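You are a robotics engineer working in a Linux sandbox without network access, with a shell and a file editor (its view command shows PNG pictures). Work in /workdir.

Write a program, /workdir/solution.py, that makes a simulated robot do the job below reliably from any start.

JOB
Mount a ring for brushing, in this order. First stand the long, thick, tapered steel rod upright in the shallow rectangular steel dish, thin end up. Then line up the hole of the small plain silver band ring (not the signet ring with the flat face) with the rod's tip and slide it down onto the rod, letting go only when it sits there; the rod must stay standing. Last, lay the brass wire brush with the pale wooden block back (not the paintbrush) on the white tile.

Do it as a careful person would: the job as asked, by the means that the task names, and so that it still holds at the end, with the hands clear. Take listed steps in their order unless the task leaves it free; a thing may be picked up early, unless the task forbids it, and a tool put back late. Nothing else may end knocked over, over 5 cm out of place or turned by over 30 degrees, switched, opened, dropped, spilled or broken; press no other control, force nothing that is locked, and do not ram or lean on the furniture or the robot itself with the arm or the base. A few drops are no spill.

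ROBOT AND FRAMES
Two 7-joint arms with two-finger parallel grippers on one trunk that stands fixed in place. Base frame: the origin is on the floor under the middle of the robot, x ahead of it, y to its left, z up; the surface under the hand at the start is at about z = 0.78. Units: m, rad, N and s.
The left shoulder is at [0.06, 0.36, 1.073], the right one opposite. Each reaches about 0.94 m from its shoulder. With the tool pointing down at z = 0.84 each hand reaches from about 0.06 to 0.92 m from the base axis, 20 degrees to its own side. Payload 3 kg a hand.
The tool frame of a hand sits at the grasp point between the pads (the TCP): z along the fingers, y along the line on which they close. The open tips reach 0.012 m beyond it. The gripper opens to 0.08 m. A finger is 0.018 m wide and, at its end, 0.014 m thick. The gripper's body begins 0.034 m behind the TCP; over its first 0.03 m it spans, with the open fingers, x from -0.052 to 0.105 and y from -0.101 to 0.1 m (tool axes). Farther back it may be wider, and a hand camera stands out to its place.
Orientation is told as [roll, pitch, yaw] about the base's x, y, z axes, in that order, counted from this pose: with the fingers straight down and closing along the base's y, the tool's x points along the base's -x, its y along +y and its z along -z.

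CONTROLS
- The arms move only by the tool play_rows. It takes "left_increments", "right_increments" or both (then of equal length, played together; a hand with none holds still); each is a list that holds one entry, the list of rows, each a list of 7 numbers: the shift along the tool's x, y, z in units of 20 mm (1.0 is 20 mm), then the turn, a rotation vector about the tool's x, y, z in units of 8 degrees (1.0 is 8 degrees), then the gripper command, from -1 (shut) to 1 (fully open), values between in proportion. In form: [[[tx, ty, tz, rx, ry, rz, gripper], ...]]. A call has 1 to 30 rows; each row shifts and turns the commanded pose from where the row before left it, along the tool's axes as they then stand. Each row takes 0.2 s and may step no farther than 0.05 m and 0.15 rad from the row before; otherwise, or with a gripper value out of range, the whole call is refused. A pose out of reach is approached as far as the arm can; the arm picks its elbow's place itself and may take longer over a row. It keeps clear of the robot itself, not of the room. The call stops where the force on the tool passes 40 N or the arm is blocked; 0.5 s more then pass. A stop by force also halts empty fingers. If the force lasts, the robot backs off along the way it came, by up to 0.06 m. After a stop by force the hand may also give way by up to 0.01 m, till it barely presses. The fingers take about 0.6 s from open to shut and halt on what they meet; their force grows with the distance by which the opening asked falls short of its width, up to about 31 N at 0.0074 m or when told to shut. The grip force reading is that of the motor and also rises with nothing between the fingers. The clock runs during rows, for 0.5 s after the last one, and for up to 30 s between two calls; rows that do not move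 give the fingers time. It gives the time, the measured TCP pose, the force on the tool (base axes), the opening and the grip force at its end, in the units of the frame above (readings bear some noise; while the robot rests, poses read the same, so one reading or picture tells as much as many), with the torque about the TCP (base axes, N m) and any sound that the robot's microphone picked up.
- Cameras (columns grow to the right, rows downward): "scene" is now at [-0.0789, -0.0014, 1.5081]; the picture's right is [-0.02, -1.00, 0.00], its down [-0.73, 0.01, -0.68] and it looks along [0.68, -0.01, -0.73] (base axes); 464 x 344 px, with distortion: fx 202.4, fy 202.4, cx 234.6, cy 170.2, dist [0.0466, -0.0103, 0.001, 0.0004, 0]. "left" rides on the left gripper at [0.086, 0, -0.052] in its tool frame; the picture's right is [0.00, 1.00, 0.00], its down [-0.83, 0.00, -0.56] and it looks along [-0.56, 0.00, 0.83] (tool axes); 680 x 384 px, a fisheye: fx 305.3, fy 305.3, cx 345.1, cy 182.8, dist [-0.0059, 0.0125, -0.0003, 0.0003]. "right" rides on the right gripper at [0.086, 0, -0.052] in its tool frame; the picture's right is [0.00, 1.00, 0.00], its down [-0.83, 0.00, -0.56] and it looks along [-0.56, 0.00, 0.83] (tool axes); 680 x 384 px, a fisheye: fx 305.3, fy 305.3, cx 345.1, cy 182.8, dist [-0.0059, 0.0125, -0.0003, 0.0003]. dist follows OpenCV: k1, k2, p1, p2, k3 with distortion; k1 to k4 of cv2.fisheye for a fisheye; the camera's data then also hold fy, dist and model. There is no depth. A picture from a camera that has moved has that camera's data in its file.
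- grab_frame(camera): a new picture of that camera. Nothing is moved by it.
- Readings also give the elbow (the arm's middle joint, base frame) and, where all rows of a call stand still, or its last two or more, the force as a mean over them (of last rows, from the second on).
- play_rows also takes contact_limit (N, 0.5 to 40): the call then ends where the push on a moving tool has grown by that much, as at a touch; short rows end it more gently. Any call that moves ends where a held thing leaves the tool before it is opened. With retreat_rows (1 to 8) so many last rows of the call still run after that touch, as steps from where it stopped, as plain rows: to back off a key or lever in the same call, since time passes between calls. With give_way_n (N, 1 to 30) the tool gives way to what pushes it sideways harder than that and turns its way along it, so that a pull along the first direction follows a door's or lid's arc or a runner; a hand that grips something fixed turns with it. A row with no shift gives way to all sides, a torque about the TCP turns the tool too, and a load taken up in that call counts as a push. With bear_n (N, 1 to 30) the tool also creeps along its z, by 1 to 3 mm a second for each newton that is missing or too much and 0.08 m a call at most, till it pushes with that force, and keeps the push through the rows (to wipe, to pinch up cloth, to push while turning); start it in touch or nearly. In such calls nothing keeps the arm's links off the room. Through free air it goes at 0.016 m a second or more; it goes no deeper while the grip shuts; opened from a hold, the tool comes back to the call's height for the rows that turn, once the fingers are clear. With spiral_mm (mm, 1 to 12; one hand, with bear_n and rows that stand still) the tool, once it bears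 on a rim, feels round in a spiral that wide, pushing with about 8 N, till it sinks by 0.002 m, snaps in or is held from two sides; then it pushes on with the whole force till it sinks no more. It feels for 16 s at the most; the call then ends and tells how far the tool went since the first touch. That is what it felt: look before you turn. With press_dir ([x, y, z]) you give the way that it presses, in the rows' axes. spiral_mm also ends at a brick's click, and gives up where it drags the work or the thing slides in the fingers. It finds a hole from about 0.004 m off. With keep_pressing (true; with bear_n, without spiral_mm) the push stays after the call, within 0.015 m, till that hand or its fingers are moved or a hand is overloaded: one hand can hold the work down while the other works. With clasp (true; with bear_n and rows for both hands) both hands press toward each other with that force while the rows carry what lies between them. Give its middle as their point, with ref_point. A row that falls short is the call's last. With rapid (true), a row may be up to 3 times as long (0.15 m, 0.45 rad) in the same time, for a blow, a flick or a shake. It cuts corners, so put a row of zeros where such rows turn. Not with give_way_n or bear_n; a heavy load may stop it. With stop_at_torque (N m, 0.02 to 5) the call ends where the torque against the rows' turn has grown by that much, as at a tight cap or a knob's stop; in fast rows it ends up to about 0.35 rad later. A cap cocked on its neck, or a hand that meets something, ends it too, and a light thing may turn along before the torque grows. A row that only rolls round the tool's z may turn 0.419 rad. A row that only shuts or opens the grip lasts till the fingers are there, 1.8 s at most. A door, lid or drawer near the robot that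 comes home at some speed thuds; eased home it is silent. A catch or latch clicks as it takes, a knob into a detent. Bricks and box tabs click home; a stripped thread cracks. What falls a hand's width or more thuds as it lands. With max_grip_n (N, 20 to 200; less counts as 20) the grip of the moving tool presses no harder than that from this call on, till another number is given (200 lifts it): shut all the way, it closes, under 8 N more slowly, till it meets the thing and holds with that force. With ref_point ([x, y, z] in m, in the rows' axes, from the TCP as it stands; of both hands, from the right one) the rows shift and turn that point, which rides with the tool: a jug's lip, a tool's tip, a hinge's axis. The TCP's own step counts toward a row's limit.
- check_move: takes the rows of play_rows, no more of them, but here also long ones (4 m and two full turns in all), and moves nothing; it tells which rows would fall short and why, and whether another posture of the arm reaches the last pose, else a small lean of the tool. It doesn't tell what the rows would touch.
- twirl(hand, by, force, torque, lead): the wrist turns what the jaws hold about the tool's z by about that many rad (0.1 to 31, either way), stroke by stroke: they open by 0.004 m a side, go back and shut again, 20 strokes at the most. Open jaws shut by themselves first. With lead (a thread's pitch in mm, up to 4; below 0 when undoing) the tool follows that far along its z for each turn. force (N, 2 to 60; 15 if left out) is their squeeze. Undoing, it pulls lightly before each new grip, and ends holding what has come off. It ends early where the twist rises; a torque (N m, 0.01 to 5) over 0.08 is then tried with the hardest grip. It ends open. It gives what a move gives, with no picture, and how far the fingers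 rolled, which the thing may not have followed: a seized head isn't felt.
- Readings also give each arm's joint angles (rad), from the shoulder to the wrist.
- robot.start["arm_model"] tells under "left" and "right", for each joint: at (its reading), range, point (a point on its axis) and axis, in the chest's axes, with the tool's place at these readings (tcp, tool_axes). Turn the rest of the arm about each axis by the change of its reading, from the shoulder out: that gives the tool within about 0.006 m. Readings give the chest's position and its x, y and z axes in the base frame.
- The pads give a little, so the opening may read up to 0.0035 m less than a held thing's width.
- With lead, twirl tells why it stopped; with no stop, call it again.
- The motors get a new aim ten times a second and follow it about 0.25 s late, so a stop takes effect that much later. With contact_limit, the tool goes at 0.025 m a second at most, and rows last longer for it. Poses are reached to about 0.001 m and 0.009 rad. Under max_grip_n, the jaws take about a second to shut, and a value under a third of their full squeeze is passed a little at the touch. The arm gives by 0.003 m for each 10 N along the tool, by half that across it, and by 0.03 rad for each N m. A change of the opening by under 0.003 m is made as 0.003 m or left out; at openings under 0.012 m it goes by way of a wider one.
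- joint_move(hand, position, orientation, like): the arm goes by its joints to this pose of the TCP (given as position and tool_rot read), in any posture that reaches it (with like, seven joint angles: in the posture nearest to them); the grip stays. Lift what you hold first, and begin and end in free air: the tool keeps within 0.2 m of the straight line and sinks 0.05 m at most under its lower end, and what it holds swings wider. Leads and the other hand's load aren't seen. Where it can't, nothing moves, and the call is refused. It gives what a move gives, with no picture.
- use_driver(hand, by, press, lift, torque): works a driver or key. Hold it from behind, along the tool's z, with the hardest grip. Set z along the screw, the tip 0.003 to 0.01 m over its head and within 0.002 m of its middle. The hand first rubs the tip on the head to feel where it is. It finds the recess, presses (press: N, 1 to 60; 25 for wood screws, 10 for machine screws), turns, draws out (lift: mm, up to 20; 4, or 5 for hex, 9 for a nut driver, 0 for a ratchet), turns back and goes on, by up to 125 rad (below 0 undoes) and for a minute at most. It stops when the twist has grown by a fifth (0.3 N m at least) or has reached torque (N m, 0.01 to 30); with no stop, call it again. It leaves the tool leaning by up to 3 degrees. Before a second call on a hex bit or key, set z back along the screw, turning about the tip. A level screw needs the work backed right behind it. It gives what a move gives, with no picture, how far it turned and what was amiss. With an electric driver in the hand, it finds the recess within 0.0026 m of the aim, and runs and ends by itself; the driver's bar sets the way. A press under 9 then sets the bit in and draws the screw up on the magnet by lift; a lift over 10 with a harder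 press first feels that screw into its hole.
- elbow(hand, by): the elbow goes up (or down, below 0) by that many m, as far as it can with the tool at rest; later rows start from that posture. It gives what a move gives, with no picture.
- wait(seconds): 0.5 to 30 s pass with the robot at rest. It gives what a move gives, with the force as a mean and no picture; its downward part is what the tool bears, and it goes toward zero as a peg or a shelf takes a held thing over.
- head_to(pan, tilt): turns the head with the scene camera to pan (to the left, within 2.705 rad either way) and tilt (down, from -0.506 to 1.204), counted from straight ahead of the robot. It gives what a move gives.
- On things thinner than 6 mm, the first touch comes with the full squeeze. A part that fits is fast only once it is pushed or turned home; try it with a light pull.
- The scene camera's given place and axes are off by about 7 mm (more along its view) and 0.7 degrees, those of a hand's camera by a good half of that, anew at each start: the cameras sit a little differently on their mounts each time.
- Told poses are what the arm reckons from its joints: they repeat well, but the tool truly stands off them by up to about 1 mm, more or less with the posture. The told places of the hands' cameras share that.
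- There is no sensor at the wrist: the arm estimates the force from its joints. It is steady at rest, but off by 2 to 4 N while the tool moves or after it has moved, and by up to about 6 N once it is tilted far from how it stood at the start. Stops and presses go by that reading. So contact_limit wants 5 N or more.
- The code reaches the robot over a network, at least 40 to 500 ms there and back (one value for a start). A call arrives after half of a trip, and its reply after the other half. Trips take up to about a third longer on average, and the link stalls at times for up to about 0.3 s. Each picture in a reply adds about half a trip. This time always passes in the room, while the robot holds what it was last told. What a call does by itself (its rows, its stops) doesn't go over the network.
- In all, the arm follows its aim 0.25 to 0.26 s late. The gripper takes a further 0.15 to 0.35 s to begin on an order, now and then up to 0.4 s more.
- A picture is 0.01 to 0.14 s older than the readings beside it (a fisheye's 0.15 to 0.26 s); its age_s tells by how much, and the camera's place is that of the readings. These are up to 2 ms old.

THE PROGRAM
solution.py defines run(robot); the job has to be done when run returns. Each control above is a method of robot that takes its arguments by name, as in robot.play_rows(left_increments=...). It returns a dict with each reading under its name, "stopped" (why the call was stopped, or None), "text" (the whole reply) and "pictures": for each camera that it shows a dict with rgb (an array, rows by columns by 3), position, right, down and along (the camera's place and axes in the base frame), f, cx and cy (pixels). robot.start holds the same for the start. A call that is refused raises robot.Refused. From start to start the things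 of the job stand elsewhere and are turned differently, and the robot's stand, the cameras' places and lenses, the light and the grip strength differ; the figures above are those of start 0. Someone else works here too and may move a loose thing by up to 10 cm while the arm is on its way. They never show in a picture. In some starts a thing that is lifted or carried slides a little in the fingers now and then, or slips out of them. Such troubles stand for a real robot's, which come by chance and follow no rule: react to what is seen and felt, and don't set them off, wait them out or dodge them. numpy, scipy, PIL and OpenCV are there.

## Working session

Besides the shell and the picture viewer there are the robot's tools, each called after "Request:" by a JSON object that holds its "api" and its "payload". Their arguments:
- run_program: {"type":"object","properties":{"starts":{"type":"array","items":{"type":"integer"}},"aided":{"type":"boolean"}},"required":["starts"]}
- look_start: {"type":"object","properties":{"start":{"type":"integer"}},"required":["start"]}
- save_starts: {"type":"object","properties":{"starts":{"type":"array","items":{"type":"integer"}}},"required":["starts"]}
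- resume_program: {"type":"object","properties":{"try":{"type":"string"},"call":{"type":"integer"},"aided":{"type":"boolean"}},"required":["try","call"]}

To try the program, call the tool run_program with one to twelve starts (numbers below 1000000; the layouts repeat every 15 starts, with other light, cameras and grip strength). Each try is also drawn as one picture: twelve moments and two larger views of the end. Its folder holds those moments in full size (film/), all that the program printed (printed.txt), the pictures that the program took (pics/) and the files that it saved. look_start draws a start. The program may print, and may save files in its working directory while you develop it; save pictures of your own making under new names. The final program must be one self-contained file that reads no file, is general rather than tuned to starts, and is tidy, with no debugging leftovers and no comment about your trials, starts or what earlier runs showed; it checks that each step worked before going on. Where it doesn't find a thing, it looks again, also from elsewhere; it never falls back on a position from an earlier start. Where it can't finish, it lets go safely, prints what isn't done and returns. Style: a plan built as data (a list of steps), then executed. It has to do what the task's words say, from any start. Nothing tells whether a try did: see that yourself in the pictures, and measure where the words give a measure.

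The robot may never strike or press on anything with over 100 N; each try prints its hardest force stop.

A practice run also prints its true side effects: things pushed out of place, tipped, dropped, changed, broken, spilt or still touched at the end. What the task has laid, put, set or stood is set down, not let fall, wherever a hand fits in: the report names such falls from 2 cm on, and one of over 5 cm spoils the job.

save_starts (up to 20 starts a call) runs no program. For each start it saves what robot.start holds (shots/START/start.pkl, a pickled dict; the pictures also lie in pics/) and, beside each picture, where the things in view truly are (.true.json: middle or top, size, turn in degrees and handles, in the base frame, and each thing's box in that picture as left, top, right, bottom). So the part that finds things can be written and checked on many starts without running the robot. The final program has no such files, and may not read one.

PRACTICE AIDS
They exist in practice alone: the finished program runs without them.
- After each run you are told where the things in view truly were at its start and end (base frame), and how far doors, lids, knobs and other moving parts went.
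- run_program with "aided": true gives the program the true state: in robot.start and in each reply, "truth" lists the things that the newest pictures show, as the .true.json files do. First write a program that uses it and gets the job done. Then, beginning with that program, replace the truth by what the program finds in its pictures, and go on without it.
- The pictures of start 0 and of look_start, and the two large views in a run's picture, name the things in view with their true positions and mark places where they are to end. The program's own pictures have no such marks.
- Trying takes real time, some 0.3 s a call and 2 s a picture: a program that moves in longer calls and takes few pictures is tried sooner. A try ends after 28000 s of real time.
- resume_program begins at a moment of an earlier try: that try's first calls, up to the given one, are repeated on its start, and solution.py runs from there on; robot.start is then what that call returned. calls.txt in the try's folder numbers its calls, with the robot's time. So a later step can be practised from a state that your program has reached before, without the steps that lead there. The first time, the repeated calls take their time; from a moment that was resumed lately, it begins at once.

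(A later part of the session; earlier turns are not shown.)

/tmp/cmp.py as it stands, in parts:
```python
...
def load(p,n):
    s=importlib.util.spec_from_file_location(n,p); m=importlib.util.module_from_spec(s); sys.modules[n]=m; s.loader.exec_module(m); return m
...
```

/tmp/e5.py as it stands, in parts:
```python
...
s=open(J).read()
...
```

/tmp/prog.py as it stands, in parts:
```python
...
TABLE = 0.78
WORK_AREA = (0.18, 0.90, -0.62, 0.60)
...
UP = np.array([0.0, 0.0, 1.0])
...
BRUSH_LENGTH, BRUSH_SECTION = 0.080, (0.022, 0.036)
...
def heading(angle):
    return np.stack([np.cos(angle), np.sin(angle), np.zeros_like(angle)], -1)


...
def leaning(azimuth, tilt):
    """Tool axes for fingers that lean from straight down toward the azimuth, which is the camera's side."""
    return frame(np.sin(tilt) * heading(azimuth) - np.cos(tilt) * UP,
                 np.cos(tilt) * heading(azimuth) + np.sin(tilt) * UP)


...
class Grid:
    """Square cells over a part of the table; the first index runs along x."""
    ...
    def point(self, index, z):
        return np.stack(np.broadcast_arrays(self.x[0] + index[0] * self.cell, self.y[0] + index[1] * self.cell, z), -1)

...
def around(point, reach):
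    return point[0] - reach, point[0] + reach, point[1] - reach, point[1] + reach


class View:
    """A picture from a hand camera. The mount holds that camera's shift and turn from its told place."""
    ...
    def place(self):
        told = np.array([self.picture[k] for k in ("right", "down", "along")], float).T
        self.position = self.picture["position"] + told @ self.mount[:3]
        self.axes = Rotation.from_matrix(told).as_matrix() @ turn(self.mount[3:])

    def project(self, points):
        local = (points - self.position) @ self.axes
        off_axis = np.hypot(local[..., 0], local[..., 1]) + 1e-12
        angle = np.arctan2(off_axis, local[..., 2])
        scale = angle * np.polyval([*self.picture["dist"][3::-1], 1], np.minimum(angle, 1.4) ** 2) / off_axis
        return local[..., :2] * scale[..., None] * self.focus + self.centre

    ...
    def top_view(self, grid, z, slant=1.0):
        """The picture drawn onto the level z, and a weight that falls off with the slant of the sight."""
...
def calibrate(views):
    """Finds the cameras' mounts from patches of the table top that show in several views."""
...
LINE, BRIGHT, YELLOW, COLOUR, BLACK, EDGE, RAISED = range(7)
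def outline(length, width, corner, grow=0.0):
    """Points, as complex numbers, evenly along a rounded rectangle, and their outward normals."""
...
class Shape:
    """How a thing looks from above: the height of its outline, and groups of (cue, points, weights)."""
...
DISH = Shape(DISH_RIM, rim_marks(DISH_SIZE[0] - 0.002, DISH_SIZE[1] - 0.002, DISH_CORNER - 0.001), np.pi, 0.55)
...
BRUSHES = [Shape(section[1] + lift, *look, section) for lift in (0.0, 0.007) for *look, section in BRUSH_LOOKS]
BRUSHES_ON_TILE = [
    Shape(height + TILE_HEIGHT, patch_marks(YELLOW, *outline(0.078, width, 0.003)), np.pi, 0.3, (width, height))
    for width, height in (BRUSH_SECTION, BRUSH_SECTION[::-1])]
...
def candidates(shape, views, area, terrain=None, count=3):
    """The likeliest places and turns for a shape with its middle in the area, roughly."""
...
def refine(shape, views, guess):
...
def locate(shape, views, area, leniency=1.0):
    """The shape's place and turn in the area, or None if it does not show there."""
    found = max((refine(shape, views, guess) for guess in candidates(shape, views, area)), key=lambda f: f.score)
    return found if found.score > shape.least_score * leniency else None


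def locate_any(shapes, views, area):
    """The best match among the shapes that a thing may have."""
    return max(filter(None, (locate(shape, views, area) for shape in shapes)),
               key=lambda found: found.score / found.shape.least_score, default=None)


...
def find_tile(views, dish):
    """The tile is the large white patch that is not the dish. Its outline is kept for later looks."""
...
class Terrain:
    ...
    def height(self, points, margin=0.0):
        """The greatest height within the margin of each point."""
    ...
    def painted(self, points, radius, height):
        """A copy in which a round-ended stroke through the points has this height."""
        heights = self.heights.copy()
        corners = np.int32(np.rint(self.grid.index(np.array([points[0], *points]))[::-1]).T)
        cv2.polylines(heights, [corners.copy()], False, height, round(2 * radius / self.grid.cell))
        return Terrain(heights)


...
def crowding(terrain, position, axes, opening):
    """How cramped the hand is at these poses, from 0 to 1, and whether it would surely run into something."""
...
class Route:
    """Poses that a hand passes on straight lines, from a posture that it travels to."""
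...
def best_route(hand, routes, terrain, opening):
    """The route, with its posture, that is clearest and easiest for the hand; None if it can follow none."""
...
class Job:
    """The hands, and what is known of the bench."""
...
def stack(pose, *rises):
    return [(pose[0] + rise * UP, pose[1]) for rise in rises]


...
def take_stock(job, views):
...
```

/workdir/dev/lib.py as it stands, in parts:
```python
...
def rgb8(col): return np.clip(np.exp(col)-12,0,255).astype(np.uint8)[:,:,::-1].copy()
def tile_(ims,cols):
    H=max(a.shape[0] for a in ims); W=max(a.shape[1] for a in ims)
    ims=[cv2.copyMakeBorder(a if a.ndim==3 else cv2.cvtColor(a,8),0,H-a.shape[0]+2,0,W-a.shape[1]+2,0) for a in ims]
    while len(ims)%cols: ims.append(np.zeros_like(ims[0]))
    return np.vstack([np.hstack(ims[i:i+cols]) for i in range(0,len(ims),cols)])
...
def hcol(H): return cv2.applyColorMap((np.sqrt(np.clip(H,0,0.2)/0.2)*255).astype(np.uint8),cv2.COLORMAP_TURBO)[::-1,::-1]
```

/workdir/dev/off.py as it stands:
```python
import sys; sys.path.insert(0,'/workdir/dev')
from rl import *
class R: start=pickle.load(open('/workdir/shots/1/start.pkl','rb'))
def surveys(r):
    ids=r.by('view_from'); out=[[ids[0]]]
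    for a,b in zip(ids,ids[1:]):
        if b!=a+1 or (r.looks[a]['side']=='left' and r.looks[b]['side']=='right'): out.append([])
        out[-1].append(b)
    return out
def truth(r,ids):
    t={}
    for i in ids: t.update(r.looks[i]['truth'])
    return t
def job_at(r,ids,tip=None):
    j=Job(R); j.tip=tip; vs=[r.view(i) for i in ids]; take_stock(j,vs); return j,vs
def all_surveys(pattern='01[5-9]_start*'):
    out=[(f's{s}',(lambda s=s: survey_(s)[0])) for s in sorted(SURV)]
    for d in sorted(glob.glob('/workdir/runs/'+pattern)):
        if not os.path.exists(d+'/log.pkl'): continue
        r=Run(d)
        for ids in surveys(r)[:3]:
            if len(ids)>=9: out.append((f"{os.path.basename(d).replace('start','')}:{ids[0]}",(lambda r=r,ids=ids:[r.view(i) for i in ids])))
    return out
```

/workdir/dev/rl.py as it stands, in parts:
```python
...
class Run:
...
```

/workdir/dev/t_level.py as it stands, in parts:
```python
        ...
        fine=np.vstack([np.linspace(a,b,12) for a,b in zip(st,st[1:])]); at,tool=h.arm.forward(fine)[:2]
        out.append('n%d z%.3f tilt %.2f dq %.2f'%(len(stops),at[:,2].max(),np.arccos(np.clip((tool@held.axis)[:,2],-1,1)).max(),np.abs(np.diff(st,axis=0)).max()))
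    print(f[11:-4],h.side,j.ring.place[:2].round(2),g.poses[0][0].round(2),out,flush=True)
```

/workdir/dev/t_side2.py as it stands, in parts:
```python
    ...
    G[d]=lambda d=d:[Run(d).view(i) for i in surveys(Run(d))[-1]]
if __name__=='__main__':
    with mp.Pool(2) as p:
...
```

View /tmp/a.png

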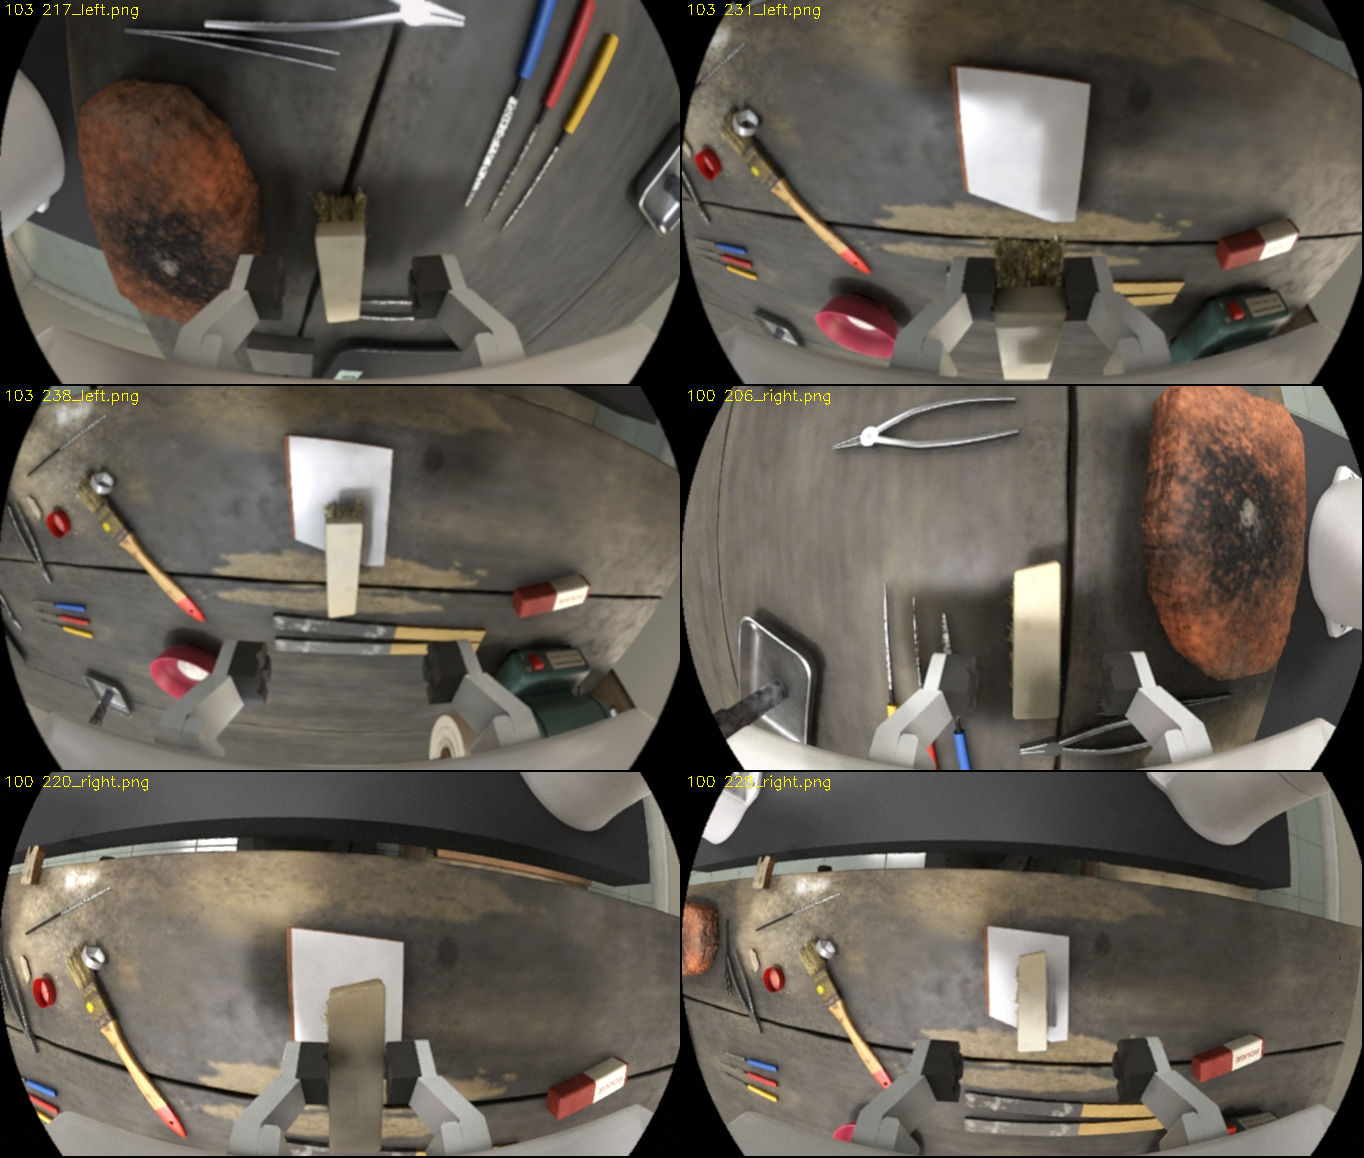

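```bash
cd /workdir && cat runs/035_start103/pics/217_left.json; echo; cat > dev/raw.py <<'EOF'
import sys; sys.path.insert(0,'/workdir/dev')
from off import *
_l=Run('026_start75').looks[0]
CAM_AX=_l['tool'][1].T@Rotation.from_matrix(np.array([_l['pic'][k] for k in ('right','down','along')]).T).as_matrix()
CAM_AT=(np.array(_l['pic']['position'])-_l['tool'][0])@_l['tool'][1]
class Raw:
    """views of a run that has no log"""
    def __init__(s,d):
        s.name=d; s.d='/workdir/runs/'+d
        fs=sorted([f for f in glob.glob(s.d+'/pics/*.png') if 'scene' not in f and not os.path.basename(f).startswith('000')],key=lambda f:int(os.path.basename(f).split('_')[0]))
        s.f={int(os.path.basename(f).split('_')[0]):f for f in fs}; s.nums=list(s.f)
        s.m={'left':np.zeros(6),'right':np.zeros(6)}
        s.surveys=[]; cur=[]
        for n in s.nums:
            z=json.load(open(s.f[n][:-3]+'json'))['position'][2]
            if min(abs(z-h) for h in (1.12,1.17,1.22))<0.006 and not (cur and s.side(n)=='right' and s.side(cur[-1])=='left'): cur.append(n)
            else:
                if len(cur)>=9: s.surveys.append(cur)
                cur=[n] if min(abs(z-h) for h in (1.12,1.17,1.22))<0.006 else []
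        if len(cur)>=9: s.surveys.append(cur)
        try: s.m=pickle.load(open(f'/tmp/calraw_{d}.pkl','rb'))
        except FileNotFoundError:
            calibrate([s.view(n) for n in s.surveys[0]]); pickle.dump(s.m,open(f'/tmp/calraw_{d}.pkl','wb'))
    def side(s,n): return 'left' if 'left' in os.path.basename(s.f[n]) else 'right'
    def view(s,n,width=0.08):
        p=json.load(open(s.f[n][:-3]+'json')); p['rgb']=cv2.imread(s.f[n])[:,:,::-1]
        ax=Rotation.from_matrix(np.array([p[k] for k in ('right','down','along')]).T).as_matrix()@CAM_AX.T
        return View(p,s.m[s.side(n)],(np.array(p['position'])-ax@CAM_AT,ax),width)
    def views(s,ns,width=0.08): return [s.view(n,width) for n in ns]
def fm(f): return None if f is None else '(%.4f %.4f yaw %.0f s %.2f/%.2f h%.3f)'%(f.place[0],f.place[1],np.degrees(f.yaw),f.score,f.shape.least_score,f.shape.height)
EOF
cat > /tmp/t.py <<'EOF'
import sys; sys.path.insert(0,'/workdir/dev')
from raw import *
print(CAM_AT,CAM_AX)
r=Raw('035_start103'); print(r.surveys, r.m)
vs=r.views(r.surveys[0]); b=locate_any(BRUSHES,vs,WORK_AREA); print('survey',fm(b))
v=r.view(217,0.046); print(v.tool[0])
for reach in (0.01,0.03,0.06,0.12): print(reach,fm(locate(b.shape,[v],around(b.place,reach),0.1)))
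t=find_tile(vs,locate(DISH,vs,WORK_AREA)); print('tile',fm(t))
v=r.view(238,0.057)
for reach in (0.02,0.06,0.12): print(reach,fm(locate_any(BRUSHES_ON_TILE,[v],around(t.place,reach))))
EOF
dev/py /tmp/t.py
```

```text
{"position": [0.3558, -0.2204, 0.9101], "right": [0.9707, 0.24, 0.0016], "down": [0.1976, -0.8031, 0.562], "along": [0.1361, -0.5453, -0.8271], "f": 305.3, "cx": 345.1, "cy": 182.8, "fy": 305.3, "dist": [-0.0059, 0.0125, -0.0003, 0.0003], "model": "fisheye", "age_s": 0.165}
[ 0.0873  0.0002 -0.0514] [[-0.0009 -0.8278 -0.561 ]
 [ 1.     -0.0012  0.0001]
 [-0.0007 -0.561   0.8278]]
[[9, 14, 19, 24, 30, 35, 41, 45, 51, 63, 68, 72, 77, 83, 88, 94, 99, 105]] {'left': array([-0.0008,  0.0051, -0.0042, -0.0042,  0.009 , -0.0029]), 'right': array([ 0.0013, -0.0033, -0.0036,  0.    ,  0.0023,  0.0069])}
survey (0.3757 -0.3049 yaw 104 s 0.96/0.70 h0.036)
[ 0.3767 -0.3052  0.8588]
0.01 (0.3789 -0.3201 yaw 104 s 0.60/0.70 h0.036)
0.03 (0.3822 -0.3332 yaw 104 s 0.77/0.70 h0.036)
0.06 (0.3881 -0.3559 yaw 105 s 0.87/0.70 h0.036)
0.12 (0.3881 -0.3559 yaw 105 s 0.87/0.70 h0.036)
tile (0.3006 0.1480 yaw 4 s 1.00/0.60 h0.006)
0.02 (0.3154 0.1502 yaw 2 s 0.31/0.30 h0.042)
0.06 (0.3379 0.1017 yaw 90 s 0.65/0.30 h0.042)
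0.12 (0.3379 0.1017 yaw 90 s 0.65/0.30 h0.042)
```

```bash
cd /workdir && nproc && cat > dev/t_brush.py <<'EOF'
import sys; sys.path.insert(0,'/workdir/dev')
from raw import *
from multiprocessing import Pool
cv2.setNumThreads(1)
def one(d):
    try:
        r=Raw(d)
        if not r.surveys: return d+' no survey'
        sv=r.surveys[-1]
        after=[n for n in r.nums if n>sv[-1]]
        if len(after)<3: return d+' ends with survey'
        vs=r.views(sv); b=locate_any(BRUSHES,vs,WORK_AREA); t=find_tile(r.views(r.surveys[0]),locate(DISH,r.views(r.surveys[0]),WORK_AREA))
        if len(r.surveys)>1: t=locate(t.shape,vs,WORK_AREA)
        near=[n for n in after if np.linalg.norm(r.view(n).tool[0]-b.place-(0,0,0.041))<0.008]
        pickle.dump((b,t,near[-1],after[-1],after[-2]),open(f'/tmp/br_{d}.pkl','wb'))
        v=r.view(near[-1],0.046); out=f'{d} survey {fm(b)}'
        for reach in (0.01,0.11):
            f=locate(b.shape,[v],around(b.place,reach),0.1); out+=' | %.1f s%.2f'%(1000*np.linalg.norm(f.place-b.place),f.score)
        v=r.view(after[-1],0.057); out+='  TILE'
        for reach in (0.02,0.04):
            f=locate_any(BRUSHES_ON_TILE,[v],around(t.place,reach)); out+=' | '+('None' if f is None else '%s yaw %.0f s%.2f'%(np.round(1000*(f.place-t.place)[:2]),np.degrees(f.yaw),f.score))
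        return out
    except Exception as e: return d+' '+repr(e)
if __name__=='__main__':
    ds=[os.path.basename(d) for p in sys.argv[1:] for d in sorted(glob.glob('/workdir/runs/'+p))]
    with Pool(4) as p:
        for o in p.imap(one,ds): print(o,flush=True)
EOF
time dev/py dev/t_brush.py '02[3-8]_*' '03[45]_*'
```

```text
2
023_start60 survey (0.2428 -0.2229 yaw 15 s 0.98/0.70 h0.036) | 1.9 s0.59 | 1.9 s0.59  TILE | [-0.  1.] yaw 5 s0.60 | [-0.  1.] yaw 5 s0.60
023_start61 survey (0.2425 -0.2240 yaw 15 s 0.97/0.70 h0.036) | 0.9 s0.73 | 0.9 s0.73  TILE | [-0. -0.] yaw 5 s0.59 | [-0. -0.] yaw 5 s0.59
023_start62 survey (0.2394 -0.2111 yaw 11 s 0.98/0.70 h0.036) | 0.8 s0.46 | 116.3 s0.46  TILE | [-5. -2.] yaw 5 s0.59 | [-5. -2.] yaw 5 s0.59
023_start63 survey (0.3873 -0.1643 yaw 125 s 0.96/0.70 h0.036) | 0.5 s0.99 | 0.5 s0.99  TILE | [-1. -0.] yaw 5 s0.64 | [-1. -0.] yaw 5 s0.64
024_start64 survey (0.2399 -0.2232 yaw 15 s 0.99/0.70 h0.036) | 0.8 s0.59 | 0.8 s0.59  TILE | [-0.  0.] yaw 6 s0.49 | [ 35. -47.] yaw 90 s0.63
024_start65 survey (0.2422 -0.2224 yaw 15 s 0.97/0.70 h0.036) | 1.8 s0.59 | 1.8 s0.59  TILE | [0. 1.] yaw 5 s0.57 | [ 41. -47.] yaw 90 s0.59
024_start66 survey (0.4095 -0.3067 yaw 96 s 1.02/0.70 h0.036) | 0.4 s0.96 | 0.4 s0.96  TILE | [ 1. -1.] yaw 4 s0.69 | [ 1. -1.] yaw 4 s0.69
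024_start67 survey (0.2405 -0.2221 yaw 15 s 0.99/0.70 h0.036) | 4.1 s0.32 | 102.4 s0.48  TILE | [-0.  0.] yaw 5 s0.48 | [-0.  0.] yaw 5 s0.48
024_start68 survey (0.2536 -0.2214 yaw 5 s 0.97/0.70 h0.036) | 2.0 s0.70 | 2.0 s0.70  TILE | [1. 0.] yaw 4 s0.62 | [1. 0.] yaw 4 s0.62
025_start69 survey (0.2418 -0.2228 yaw 15 s 0.99/0.70 h0.036) | 1.7 s0.61 | 1.7 s0.61  TILE | [-0. -0.] yaw 5 s0.58 | [-0. -0.] yaw 5 s0.58
025_start70 survey (0.3967 -0.3021 yaw 92 s 0.98/0.70 h0.036) | 1.5 s1.00 | 1.5 s1.00  TILE | [-2. -0.] yaw 4 s0.65 | [-2. -0.] yaw 4 s0.65
025_start71 survey (0.3897 -0.3503 yaw 133 s 0.97/0.70 h0.036) | 0.9 s0.96 | 0.9 s0.96  TILE | [-3.  3.] yaw 4 s0.54 | [-3.  3.] yaw 4 s0.54
025_start72 survey (0.2410 -0.2244 yaw 15 s 0.98/0.70 h0.036) | 0.5 s0.86 | 0.5 s0.86  TILE | [ 1. -0.] yaw 5 s0.64 | [ 1. -0.] yaw 5 s0.64
025_start73 survey (0.3722 -0.3055 yaw 105 s 0.95/0.70 h0.036) | 0.8 s1.00 | 0.8 s1.00  TILE | [ 5. -0.] yaw 4 s0.51 | [ 5. -0.] yaw 4 s0.51
026_start75 ends with survey
026_start76 IndexError('list index out of range')
026_start77 ends with survey
026_start83 IndexError('list index out of range')
027_start84 survey (0.2415 -0.2242 yaw 15 s 0.99/0.70 h0.036) | 0.5 s0.48 | 129.9 s0.51  TILE | [ 0. -1.] yaw 4 s0.49 | [ 0. -1.] yaw 4 s0.49
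027_start85 survey (0.3979 -0.3024 yaw 92 s 1.00/0.70 h0.036) | 0.8 s1.01 | 0.8 s1.01  TILE | [-0. -1.] yaw 5 s0.67 | [-0. -1.] yaw 5 s0.67
027_start86 survey (0.3891 -0.3501 yaw 132 s 0.98/0.70 h0.036) | 0.2 s1.03 | 0.2 s1.03  TILE | [1. 2.] yaw 4 s0.70 | [1. 2.] yaw 4 s0.70
027_start87 survey (0.2418 -0.2221 yaw 15 s 0.98/0.70 h0.036) | 2.6 s0.81 | 2.6 s0.81  TILE | [0. 1.] yaw 5 s0.60 | [0. 1.] yaw 5 s0.60
027_start88 survey (0.3736 -0.3054 yaw 104 s 0.98/0.70 h0.036) | 0.6 s0.99 | 0.6 s0.99  TILE | [-8. -0.] yaw 4 s0.55 | [ 35. -47.] yaw 90 s0.61
028_start89 survey (0.2414 -0.2216 yaw 15 s 0.98/0.70 h0.036) | 1.8 s0.54 | 1.8 s0.54  TILE | [-0.  2.] yaw 4 s0.62 | [ 36. -46.] yaw 90 s0.63
028_start90 survey (0.2407 -0.2235 yaw 15 s 0.98/0.70 h0.036) | 0.5 s0.65 | 0.5 s0.65  TILE | [2. 0.] yaw 5 s0.51 | [ 42. -49.] yaw 89 s0.55
028_start91 survey (0.2429 -0.2234 yaw 15 s 0.98/0.70 h0.036) | 1.4 s0.48 | 97.3 s0.49  TILE | [-0.  1.] yaw 4 s0.59 | [-0.  1.] yaw 4 s0.59
028_start92 survey (0.2399 -0.2126 yaw 11 s 0.98/0.70 h0.036) | 1.2 s0.45 | 84.4 s0.50  TILE | [-5. -1.] yaw 5 s0.59 | [-5. -1.] yaw 5 s0.59
028_start93 survey (0.3861 -0.1637 yaw 124 s 0.98/0.70 h0.036) | 0.8 s1.03 | 0.8 s1.03  TILE | [1. 1.] yaw 5 s0.70 | [1. 1.] yaw 5 s0.70
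034_start94 survey (0.2420 -0.2221 yaw 15 s 0.98/0.70 h0.036) | 1.7 s0.45 | 61.5 s0.46  TILE | [-0.  1.] yaw 7 s0.54 | [-0.  1.] yaw 7 s0.54
034_start95 survey (0.2413 -0.2238 yaw 15 s 0.97/0.70 h0.036) | 0.3 s0.65 | 0.3 s0.65  TILE | [2. 0.] yaw 5 s0.54 | [2. 0.] yaw 5 s0.54
034_start96 survey (0.4093 -0.3059 yaw 96 s 0.99/0.70 h0.036) | 0.8 s0.99 | 0.8 s0.99  TILE | [-1.  0.] yaw 3 s0.69 | [-1.  0.] yaw 3 s0.69
034_start97 survey (0.2416 -0.2220 yaw 15 s 1.00/0.70 h0.036) | 1.7 s0.46 | 79.6 s0.47  TILE | [0. 0.] yaw 5 s0.56 | [0. 0.] yaw 5 s0.56
034_start98 survey (0.2538 -0.2212 yaw 5 s 1.00/0.70 h0.036) | 1.5 s0.91 | 1.5 s0.91  TILE | [-0.  0.] yaw 5 s0.63 | [-0.  0.] yaw 5 s0.63
035_start100 survey (0.3970 -0.3020 yaw 92 s 0.99/0.70 h0.036) | 1.2 s1.01 | 1.2 s1.01  TILE | [10.  1.] yaw 4 s0.59 | [10.  1.] yaw 4 s0.59
035_start101 survey (0.3900 -0.3519 yaw 132 s 0.97/0.70 h0.036) | 0.5 s1.02 | 0.5 s1.02  TILE | [-0. -1.] yaw 3 s0.71 | [-0. -1.] yaw 3 s0.71
035_start102 survey (0.2407 -0.2234 yaw 15 s 0.96/0.70 h0.036) | 1.6 s0.60 | 1.6 s0.60  TILE | [1. 0.] yaw 5 s0.52 | [1. 0.] yaw 5 s0.52
035_start103 survey (0.3757 -0.3049 yaw 104 s 0.96/0.70 h0.036) | 15.5 s0.60 | 52.5 s0.87  TILE | [15.  2.] yaw 2 s0.31 | [ 37. -46.] yaw 90 s0.64
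035_start99 ends with survey
real	9m39.662s
user	18m2.337s
sys	0m40.420s
```

```bash
cd /workdir && cat > /tmp/t.py <<'EOF'
import sys; sys.path.insert(0,'/workdir/dev')
from raw import *
ims=[]
for d in '024_start67 034_start94 028_start92 025_start72 034_start98 035_start102'.split():
    r=Raw(d); b,t,n,n2,n1=pickle.load(open(f'/tmp/br_{d}.pkl','rb'))
    v=r.view(n,0.046); im=cv2.imread(r.f[n])
    pts=outline(0.078,0.022,0.003)[0]*np.exp(1j*b.yaw)
    for p in v.project(b.place+np.column_stack([pts.real,pts.imag,0*pts.real]))[::6]: cv2.circle(im,tuple(np.int32(p)),1,(0,255,0),-1)
    im[v.well_clear==0]//=2
    cv2.putText(im,d+' tilt %.2f'%np.arccos(-v.tool[1][2,2]),(3,14),0,0.5,(0,255,255),1); ims.append(im)
cv2.imwrite('/tmp/a.png',tile_(ims,2))
EOF
dev/py /tmp/t.py
```

```text
(no output)
```

View /tmp/a.png

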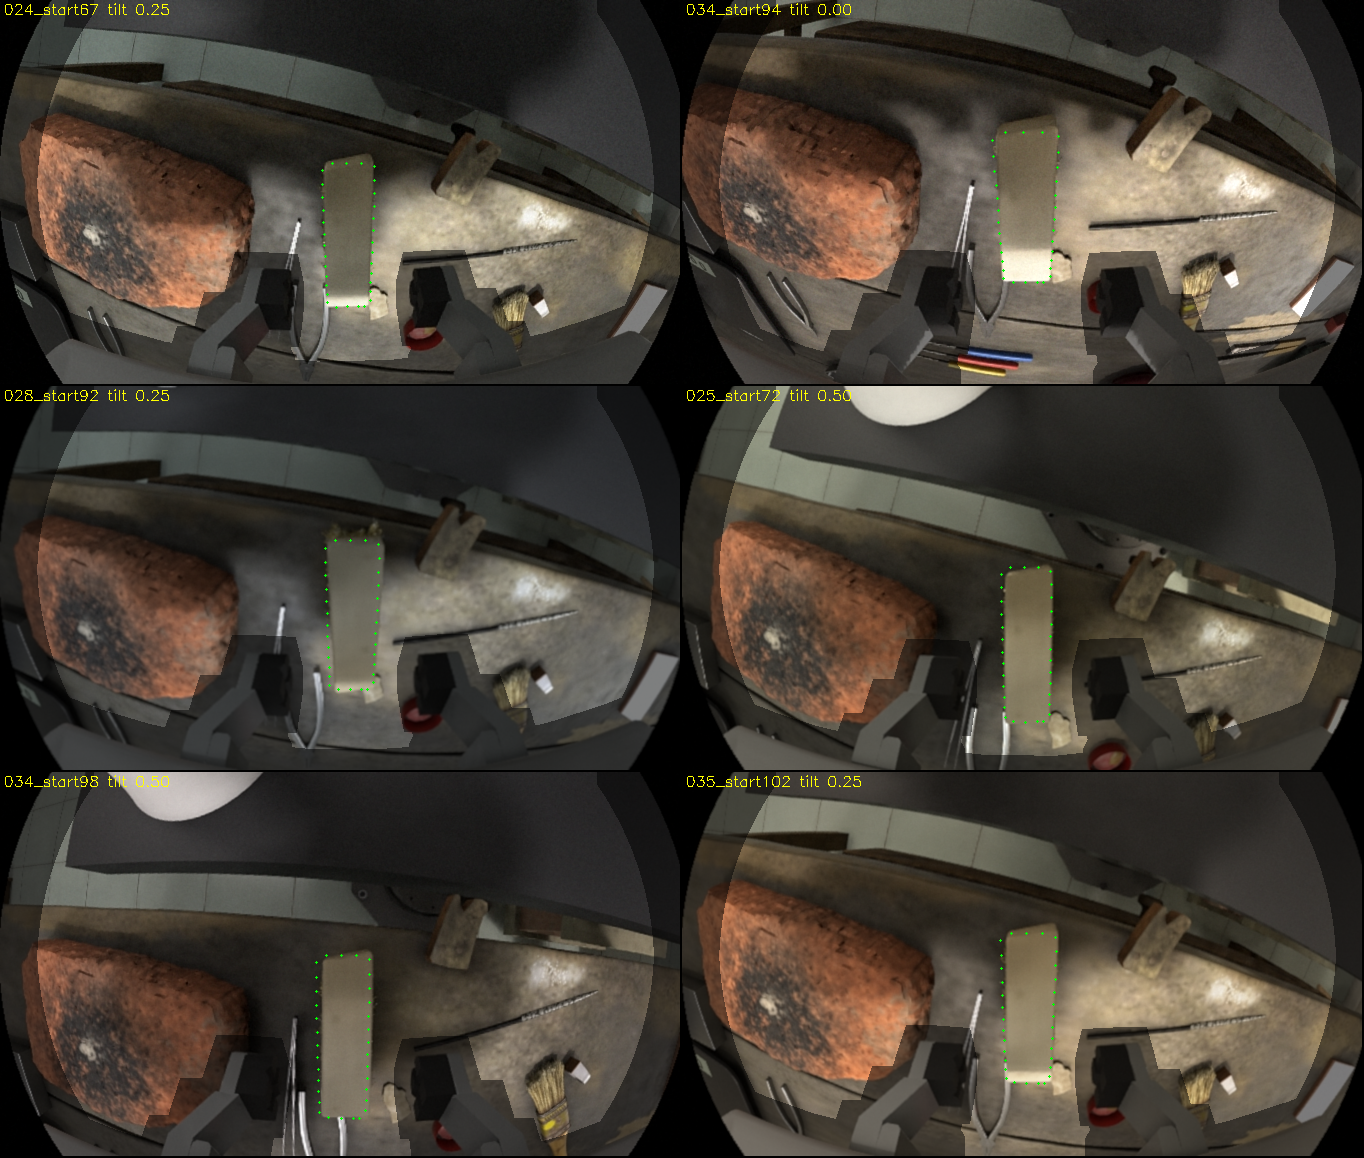

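```bash
cd /workdir && cat > dev/t_brush2.py <<'EOF'
import sys; sys.path.insert(0,'/workdir/dev')
from raw import *
from multiprocessing import Pool
cv2.setNumThreads(1)
def marks(width,we,wb,wy,wends,wcont,win):
    p,n=outline(0.078,width,0.003); m=[(EDGE,p,we*np.conj(n)**2)]
    end=0.039+1j*np.linspace(-0.35,0.35,8)*width
    if wends: m.append((EDGE,np.append(end,-end),wends))
    if wcont:
        c=np.linspace(0.044,0.056,7)+0.5j*width; m.append((EDGE,np.concatenate([c,-c,np.conj(c),-np.conj(c)]),wcont))
    if win: m.append((EDGE,p-0.004*n,-win*np.conj(n)**2))
    for cue,w in ((BRIGHT,wb),(YELLOW,wy)):
        if w: m+=[(cue,p-0.003*n,w),(cue,p+0.003*n,-w)]
    return m
V={'old':(0.5,0.3,0,0,0,0),'yel':(0.5,0,0.3,0,0,0),'edge':(1,0,0,0,0,0),'e+in':(1,0,0,0,0,0.4),'e+ends':(0.8,0,0,0.2,0.2,0.3),'mix':(0.8,0.1,0.1,0.2,0.2,0.3),'mixy':(0.8,0,0.15,0.2,0.2,0.3)}
def one(d):
    r=Raw(d); b,t,n,n2,n1=pickle.load(open(f'/tmp/br_{d}.pkl','rb')); out={}
    for kind,v,centre,true,h,reach in (('pick',r.view(n,0.046),b.place,b.place[:2],0.036,0.1),('tile',r.view(n2,0.057),t.place,t.place[:2],0.042,0.05)):
        if d=='035_start103': true=np.array([0.388,-0.356]) if kind=='pick' else np.array([0.338,0.151])
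        for k,w in V.items():
            sh=Shape(h,marks(0.022,*w),np.pi,0.1)
            fs=[refine(sh,[v],g) for g in candidates(sh,[v],around(centre,reach),count=3)]
            good=[f.score for f in fs if np.linalg.norm(f.place[:2]-true)<0.013]; bad=[f.score for f in fs if np.linalg.norm(f.place[:2]-true)>=0.013]
            out[kind,k]=(max(good,default=0),max(bad,default=0))
    return d,out
if __name__=='__main__':
    ds=[os.path.basename(f)[3:-4] for f in sorted(glob.glob('/tmp/br_*.pkl'))]
    with Pool(2) as p: res=p.map(one,ds)
    for key in res[0][1]:
        a=np.array([o[key] for d,o in res]); mg=a[:,0]-a[:,1]
        print(key,'true min %.2f med %.2f | false max %.2f med %.2f | margin min %.2f'%(a[:,0].min(),np.median(a[:,0]),a[:,1].max(),np.median(a[:,1]),mg.min()),res[mg.argmin()][0],'103:',np.round(dict(res)['035_start103'][key],2))
EOF
time dev/py dev/t_brush2.py
```

```text
('pick', 'old') true min 0.00 med 0.73 | false max 0.68 med 0.50 | margin min -0.51 027_start84 103: [0.87 0.57]
('pick', 'yel') true min 0.00 med 0.55 | false max 0.65 med 0.50 | margin min -0.65 028_start92 103: [0.64 0.64]
('pick', 'edge') true min 0.00 med 0.70 | false max 0.77 med 0.64 | margin min -0.75 035_start102 103: [0.85 0.62]
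('pick', 'e+in') true min 0.00 med 0.70 | false max 0.73 med 0.58 | margin min -0.73 034_start98 103: [0.86 0.48]
('pick', 'e+ends') true min 0.61 med 0.73 | false max 0.54 med 0.40 | margin min 0.21 023_start60 103: [0.81 0.41]
('pick', 'mix') true min 0.70 med 0.93 | false max 0.59 med 0.46 | margin min 0.16 028_start92 103: [1.02 0.38]
('pick', 'mixy') true min 0.67 med 0.82 | false max 0.60 med 0.45 | margin min 0.16 028_start92 103: [0.91 0.43]
('tile', 'old') true min 0.00 med 0.00 | false max 0.65 med 0.58 | margin min -0.65 035_start100 103: [0.94 0.6 ]
('tile', 'yel') true min 0.00 med 0.59 | false max 0.65 med 0.52 | margin min -0.65 035_start103 103: [0.   0.65]
('tile', 'edge') true min 0.00 med 0.69 | false max 0.71 med 0.58 | margin min -0.63 035_start101 103: [0.89 0.58]
('tile', 'e+in') true min 0.00 med 0.70 | false max 0.71 med 0.53 | margin min -0.56 027_start84 103: [0.88 0.62]
('tile', 'e+ends') true min 0.70 med 0.81 | false max 0.52 med 0.27 | margin min 0.29 024_start66 103: [0.9  0.47]
('tile', 'mix') true min 0.87 med 0.95 | false max 0.66 med 0.48 | margin min 0.36 024_start64 103: [1.04 0.66]
('tile', 'mixy') true min 0.82 med 0.92 | false max 0.62 med 0.47 | margin min 0.25 035_start103 103: [0.87 0.62]
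real	0m33.356s
user	0m56.608s
sys	0m0.419s
```

```bash
cd /workdir && cat dev/t_side.py dev/t_side2.py | head -60; cat runs/035_start99/printed.txt | head -5; cat > /tmp/t.py <<'EOF'
import sys; sys.path.insert(0,'/workdir/dev')
from raw import *
r=Raw('035_start99'); print([(s[0],s[-1],len(s)) for s in r.surveys])
ims=[cv2.imread(r.f[206])]
j=Job(R); j.tip=None
vs=r.views(r.surveys[1]); take_stock(j,vs); print(fm(j.brush),j.brush.shape.section)
pickle.dump(j.terrain.heights,open('/tmp/H99.pkl','wb'))
g=Grid(around(j.brush.place,0.13),0.0005)
tot=sum(c*w[...,None] for c,w in (v.top_view(g,TABLE+0.011,0.5) for v in vs))/sum(w[...,None]+1e-6 for c,w in (v.top_view(g,TABLE+0.011,0.5) for v in vs))
top=rgb8(tot)[::-1,::-1].copy()
H=j.terrain.height(g.point(np.indices(g.shape),0)); 
half=BRUSH_LENGTH/2*heading(j.brush.yaw); T2=j.terrain.painted([j.brush.place-0.75*half,j.brush.place+0.75*half],0.018+0.013,0.0)
H2=T2.height(g.point(np.indices(g.shape),0))
near=sorted(r.surveys[1],key=lambda n:np.linalg.norm(r.view(n).position-j.brush.place))[0]
cv2.imwrite('/tmp/a.png',np.vstack([tile_([top,hcol(H).copy(),hcol(H2).copy()],3)[:,:1364],tile_([ims[0],cv2.imread(r.f[near])],2)]))
EOF
dev/py /tmp/t.py
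```

```text
from off import *
CASES=[('022_start57',(0.333,0.22,0.788)),('022_start59',(0.393,0.036,0.788)),('019_start51',(0.54,-0.251,0.788)),('022_start56',(0.421,0.093,0.793)),('022_start57',(0.281,-0.058,0.79))]
if __name__=='__main__':
  ims=[]
  for d,p in CASES:
    r=Run(d); ids=surveys(r)[-1]; vs=[r.view(i) for i in ids]; p=np.array(p)
    o=sorted(range(len(vs)),key=lambda k:np.linalg.norm(vs[k].position-p))
    n=0
    for k in o:
        c=vs[k].project(p).astype(int)
        if not(20<c[0]<660 and 20<c[1]<364) or vs[k].clear[c[1],c[0]]<1: continue
        ims.append(cv2.resize(r.bgr(ids[k])[c[1]-18:c[1]+18,c[0]-18:c[0]+18],(180,180),interpolation=cv2.INTER_CUBIC)); n+=1
        if n==4: break
    g=Grid(around(p,0.018),0.0002)
    for z in (0.792,0.796):
        tv=[v.top_view(g,z,0.8) for v in vs]; m=sum(c*w[...,None] for c,w in tv)/sum(w for c,w in tv)[...,None]
        ims.append(cv2.resize(cv2.convertScaleAbs(rgb8(m),alpha=1.4),(180,180)))
  cv2.imwrite('/tmp/a.png',tile_(ims,6))
from t_side import *
import multiprocessing as mp
def marks(a=0.4,b=0.25):
    stripe=np.linspace(-0.0045,0.0045,10)+0j
    ends=np.concatenate([w*0.006+1j*np.linspace(-0.004,0.004,9) for w in (-1,1)])
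    around_=outline(0.012,0.016,0.002,0.003)[0]
    return [(LINE,stripe,a),(BRIGHT,outline(0.008,0.008,0.001)[0],0.3),(BRIGHT,around_,-0.4),(EDGE,ends,0.5),(EDGE,np.append(stripe+0.002j,stripe-0.002j),-b),(COLOUR,stripe,-0.5)]
SH=[Shape(0.014,marks(),np.pi,0.5),Shape(RING_HEIGHT+0.006,RING.marks,0.01,0.72)]
def one(a):
    name,k=a; vs=G[name](); sh=SH[k]
    c=sorted((refine(sh,vs,g) for g in candidates(sh,vs,WORK_AREA,None,4)),key=lambda f:-f.score)
    return name+' '+' | '.join('%.3f %.3f y%.0f s%.2f'%(*f.place[:2],np.degrees(f.yaw),f.score) for f in c[:3])
G={}
for d in ['022_start57','022_start59','019_start51','022_start56','019_start49','019_start50']+[f'024_start{s}' for s in range(64,69)]+[f'025_start{s}' for s in range(69,74)]:
    G[d]=lambda d=d:[Run(d).view(i) for i in surveys(Run(d))[-1]]
if __name__=='__main__':
    with mp.Pool(2) as p:
        for k in map(int,sys.argv[1:]):
            print(k); print('\n'.join(p.map(one,[(n,k) for n in G])))
Could not lay the brush on the tile: the thing slipped out of the fingers
Could not lay the brush on the tile: the place is out of reach or too cramped
Could not lay the brush on the tile: the place is out of reach or too cramped
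Could not lay the brush on the tile: the place is out of reach or too cramped
Could not lay the brush on the tile: the place is out of reach or too cramped
[(11, 104, 18), (226, 310, 18), (322, 405, 18), (417, 499, 18), (511, 592, 18), (604, 686, 18), (697, 778, 18), (791, 872, 18), (884, 965, 18), (977, 1057, 18), (1068, 1150, 18), (1161, 1241, 18), (1253, 1332, 18)]
(0.2520 -0.2141 yaw 32 s 1.40/0.92 h0.022) (0.036, 0.022)
```

View /tmp/a.png

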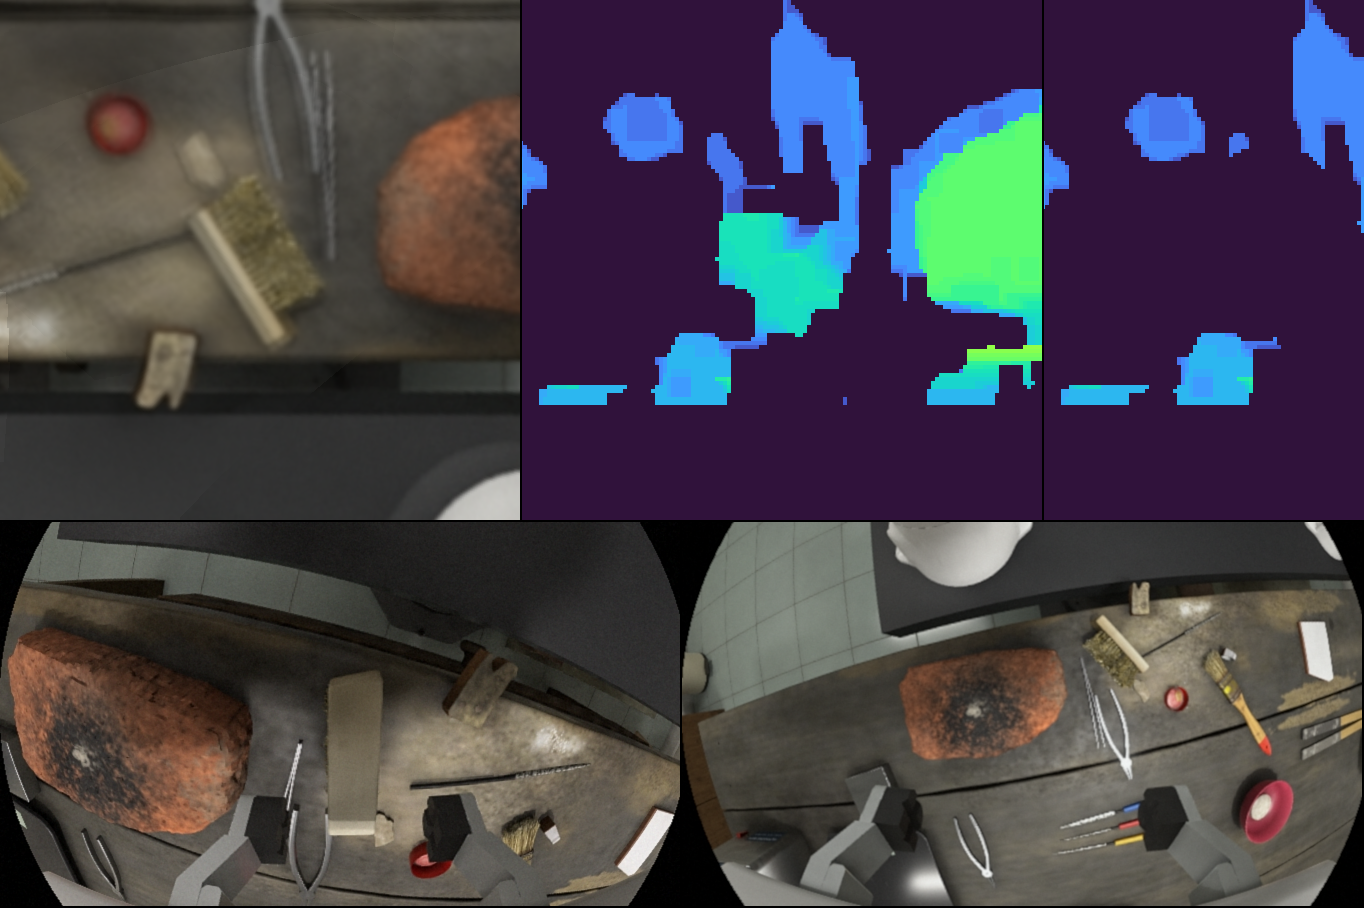

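```bash
cd /workdir && grep -l "locate brushes[13] *-> Found" runs/*/log.txt; grep -h "locate brushes[13] *-> Found\|brushes_on_tile. *-> Found" runs/02[0-9]*/log.txt | awk '{print $2}' | sort | uniq -c; cat > /tmp/t.py <<'EOF'
import sys; sys.path.insert(0,'/workdir/dev')
from raw import *
r=Raw('035_start99')
for k in (1,2):
    j=Job(R); vs=r.views(r.surveys[k]); j.tip=np.append(locate(DISH,vs,WORK_AREA).place[:2],1.004); take_stock(j,vs)
    brush=j.brush; width,height=brush.shape.section; half=BRUSH_LENGTH/2*heading(brush.yaw)
    j.terrain=j.terrain.painted([brush.place-0.75*half,brush.place+0.75*half],width/2+0.013,0.0)
    for depth in (0.009,0.003,-0.003):
      for along in (0,-0.018,0.018):
        row=[]
        for swing in (0,np.pi):
            for tilt in (0,0.25,0.5):
                pose=(brush.place-depth*UP+along*heading(brush.yaw),leaning(brush.yaw+swing,tilt))
                c,bl=crowding(j.obstacles,*pose,width+0.024)
                rs=[best_route(h,[Route(stack(pose,0.08,0.0))],j.obstacles,width+0.024) for h in j.hands]
                row.append('%.2f%s %s'%(c,'B' if bl else ' ','/'.join('  - ' if x is None else '%.1f'%x.merit for x in rs)))
        print(depth,along,' | '.join(row))
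EOF
dev/py /tmp/t.py
```

```text
runs/017_start38/log.txt
     19 brushes_on_tile0
     19 brushes_on_tile1
0.009 0 1.00B   - /  -  | 1.00B   - /  -  | 1.00B   - /  -  | 1.00B   - /  -  | 1.00B   - /  -  | 1.00B   - /  - 
0.009 -0.018 1.00B   - /  -  | 1.00B   - /  -  | 0.98    - /  -  | 1.00B   - /  -  | 1.00B   - /  -  | 1.00B   - /  - 
0.009 0.018 1.00B   - /  -  | 1.00B   - /  -  | 0.98    - /  -  | 1.00B   - /  -  | 0.97  -8.7/-8.0 | 0.90  -7.8/-7.5
0.003 0 0.43    - /-3.9 | 0.48  -5.7/-4.4 | 0.61    - /  -  | 0.43    - /-4.0 | 0.41  -4.3/-3.4 | 0.55  -5.1/-4.6
0.003 -0.018 0.46    - /-4.2 | 0.32  -4.9/-3.5 | 0.34    - /  -  | 0.46    - /-4.2 | 0.55    - /-5.0 | 0.58  -5.4/-4.9
0.003 0.018 0.14    - /-1.6 | 0.41  -5.0/-3.8 | 0.39    - /  -  | 0.14    - /-1.6 | 0.18  -2.3/-1.7 | 0.20  -2.1/-1.8
-0.003 0 0.00    - /-0.4 | 0.00  -1.9/-0.6 | 0.04    - /  -  | 0.00    - /-0.4 | 0.00  -1.0/-0.2 | 0.00  -0.6/-0.2
-0.003 -0.018 0.00    - /-0.4 | 0.01    - /-1.1 | 0.04    - /  -  | 0.00    - /-0.5 | 0.00    - /-0.5 | 0.00  -0.7/-0.2
-0.003 0.018 0.00    - /-0.3 | 0.00  -1.7/-0.5 | 0.04    - /  -  | 0.00    - /-0.4 | 0.00  -0.8/-0.2 | 0.00  -0.5/-0.2
0.009 0 1.00B   - /  -  | 1.00B   - /  -  | 1.00B   - /  -  | 1.00B   - /  -  | 1.00B   - /  -  | 1.00B   - /  - 
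0.009 -0.018 1.00B   - /  -  | 1.00B   - /  -  | 1.00B   - /  -  | 1.00B   - /  -  | 1.00B   - /  -  | 1.00B   - /  - 
0.009 0.018 1.00B   - /  -  | 1.00B   - /  -  | 1.00B   - /  -  | 1.00B   - /  -  | 1.00B   - /  -  | 1.00B   - /  - 
0.003 0 0.43    - /-4.1 | 0.45  -5.6/-4.3 | 0.76    - /  -  | 0.43    - /-4.1 | 0.69  -7.0/-6.2 | 0.69  -6.2/-5.8
0.003 -0.018 1.00B   - /  -  | 1.00B   - /  -  | 1.00B   - /  -  | 1.00B   - /  -  | 1.00B   - /  -  | 1.00B   - /  - 
0.003 0.018 0.43    - /-4.1 | 0.71  -7.5/-6.4 | 0.48    - /  -  | 0.43    - /-4.1 | 0.31  -3.9/-3.2 | 0.36  -3.4/-3.1
-0.003 0 0.00    - /-0.5 | 0.00  -1.9/-0.6 | 0.22    - /  -  | 0.00    - /-0.6 | 0.00  -1.3/-0.6 | 0.00  -0.6/-0.2
-0.003 -0.018 1.00B   - /  -  | 1.00B   - /  -  | 1.00B   - /  -  | 1.00B   - /  -  | 1.00B   - /  -  | 1.00B   - /  - 
-0.003 0.018 0.00    - /-0.5 | 0.00  -1.8/-0.6 | 0.20    - /  -  | 0.00    - /-0.5 | 0.00  -1.2/-0.6 | 0.00  -0.5/-0.2
```

```bash
cd /workdir && cat > dev/t_brush3.py <<'EOF'
from t_brush2 import *
def one(a):
    d,k=a; r=Raw(d); vs=r.views(r.surveys[k]); out=f'{d} {k}'
    for sh in (Shape(0.036,marks(0.022,*V['mix']),np.pi,0.1),Shape(0.042,marks(0.022,*V['mix']),np.pi,0.1),BRUSHES[1]):
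        fs=sorted((refine(sh,vs,g) for g in candidates(sh,vs,WORK_AREA,count=2)),key=lambda f:-f.score)
        out+=' || '+' '.join('%.3f,%.3f s%.2f'%(*f.place[:2],f.score) for f in fs)
    return out
if __name__=='__main__':
    ds=[(os.path.basename(f)[3:-4],0) for f in sorted(glob.glob('/tmp/br_0[23][4578]*.pkl'))][::2]+[('035_start99',1),('035_start99',2)]
    with Pool(2) as p:
        for o in p.imap(one,ds): print(o,flush=True)
EOF
cd dev && time ./py t_brush3.py
```

```text
python3.13: can't open file '/workdir/t_brush3.py': [Errno 2] No such file or directory
real	0m0.020s
user	0m0.012s
sys	0m0.007s
```

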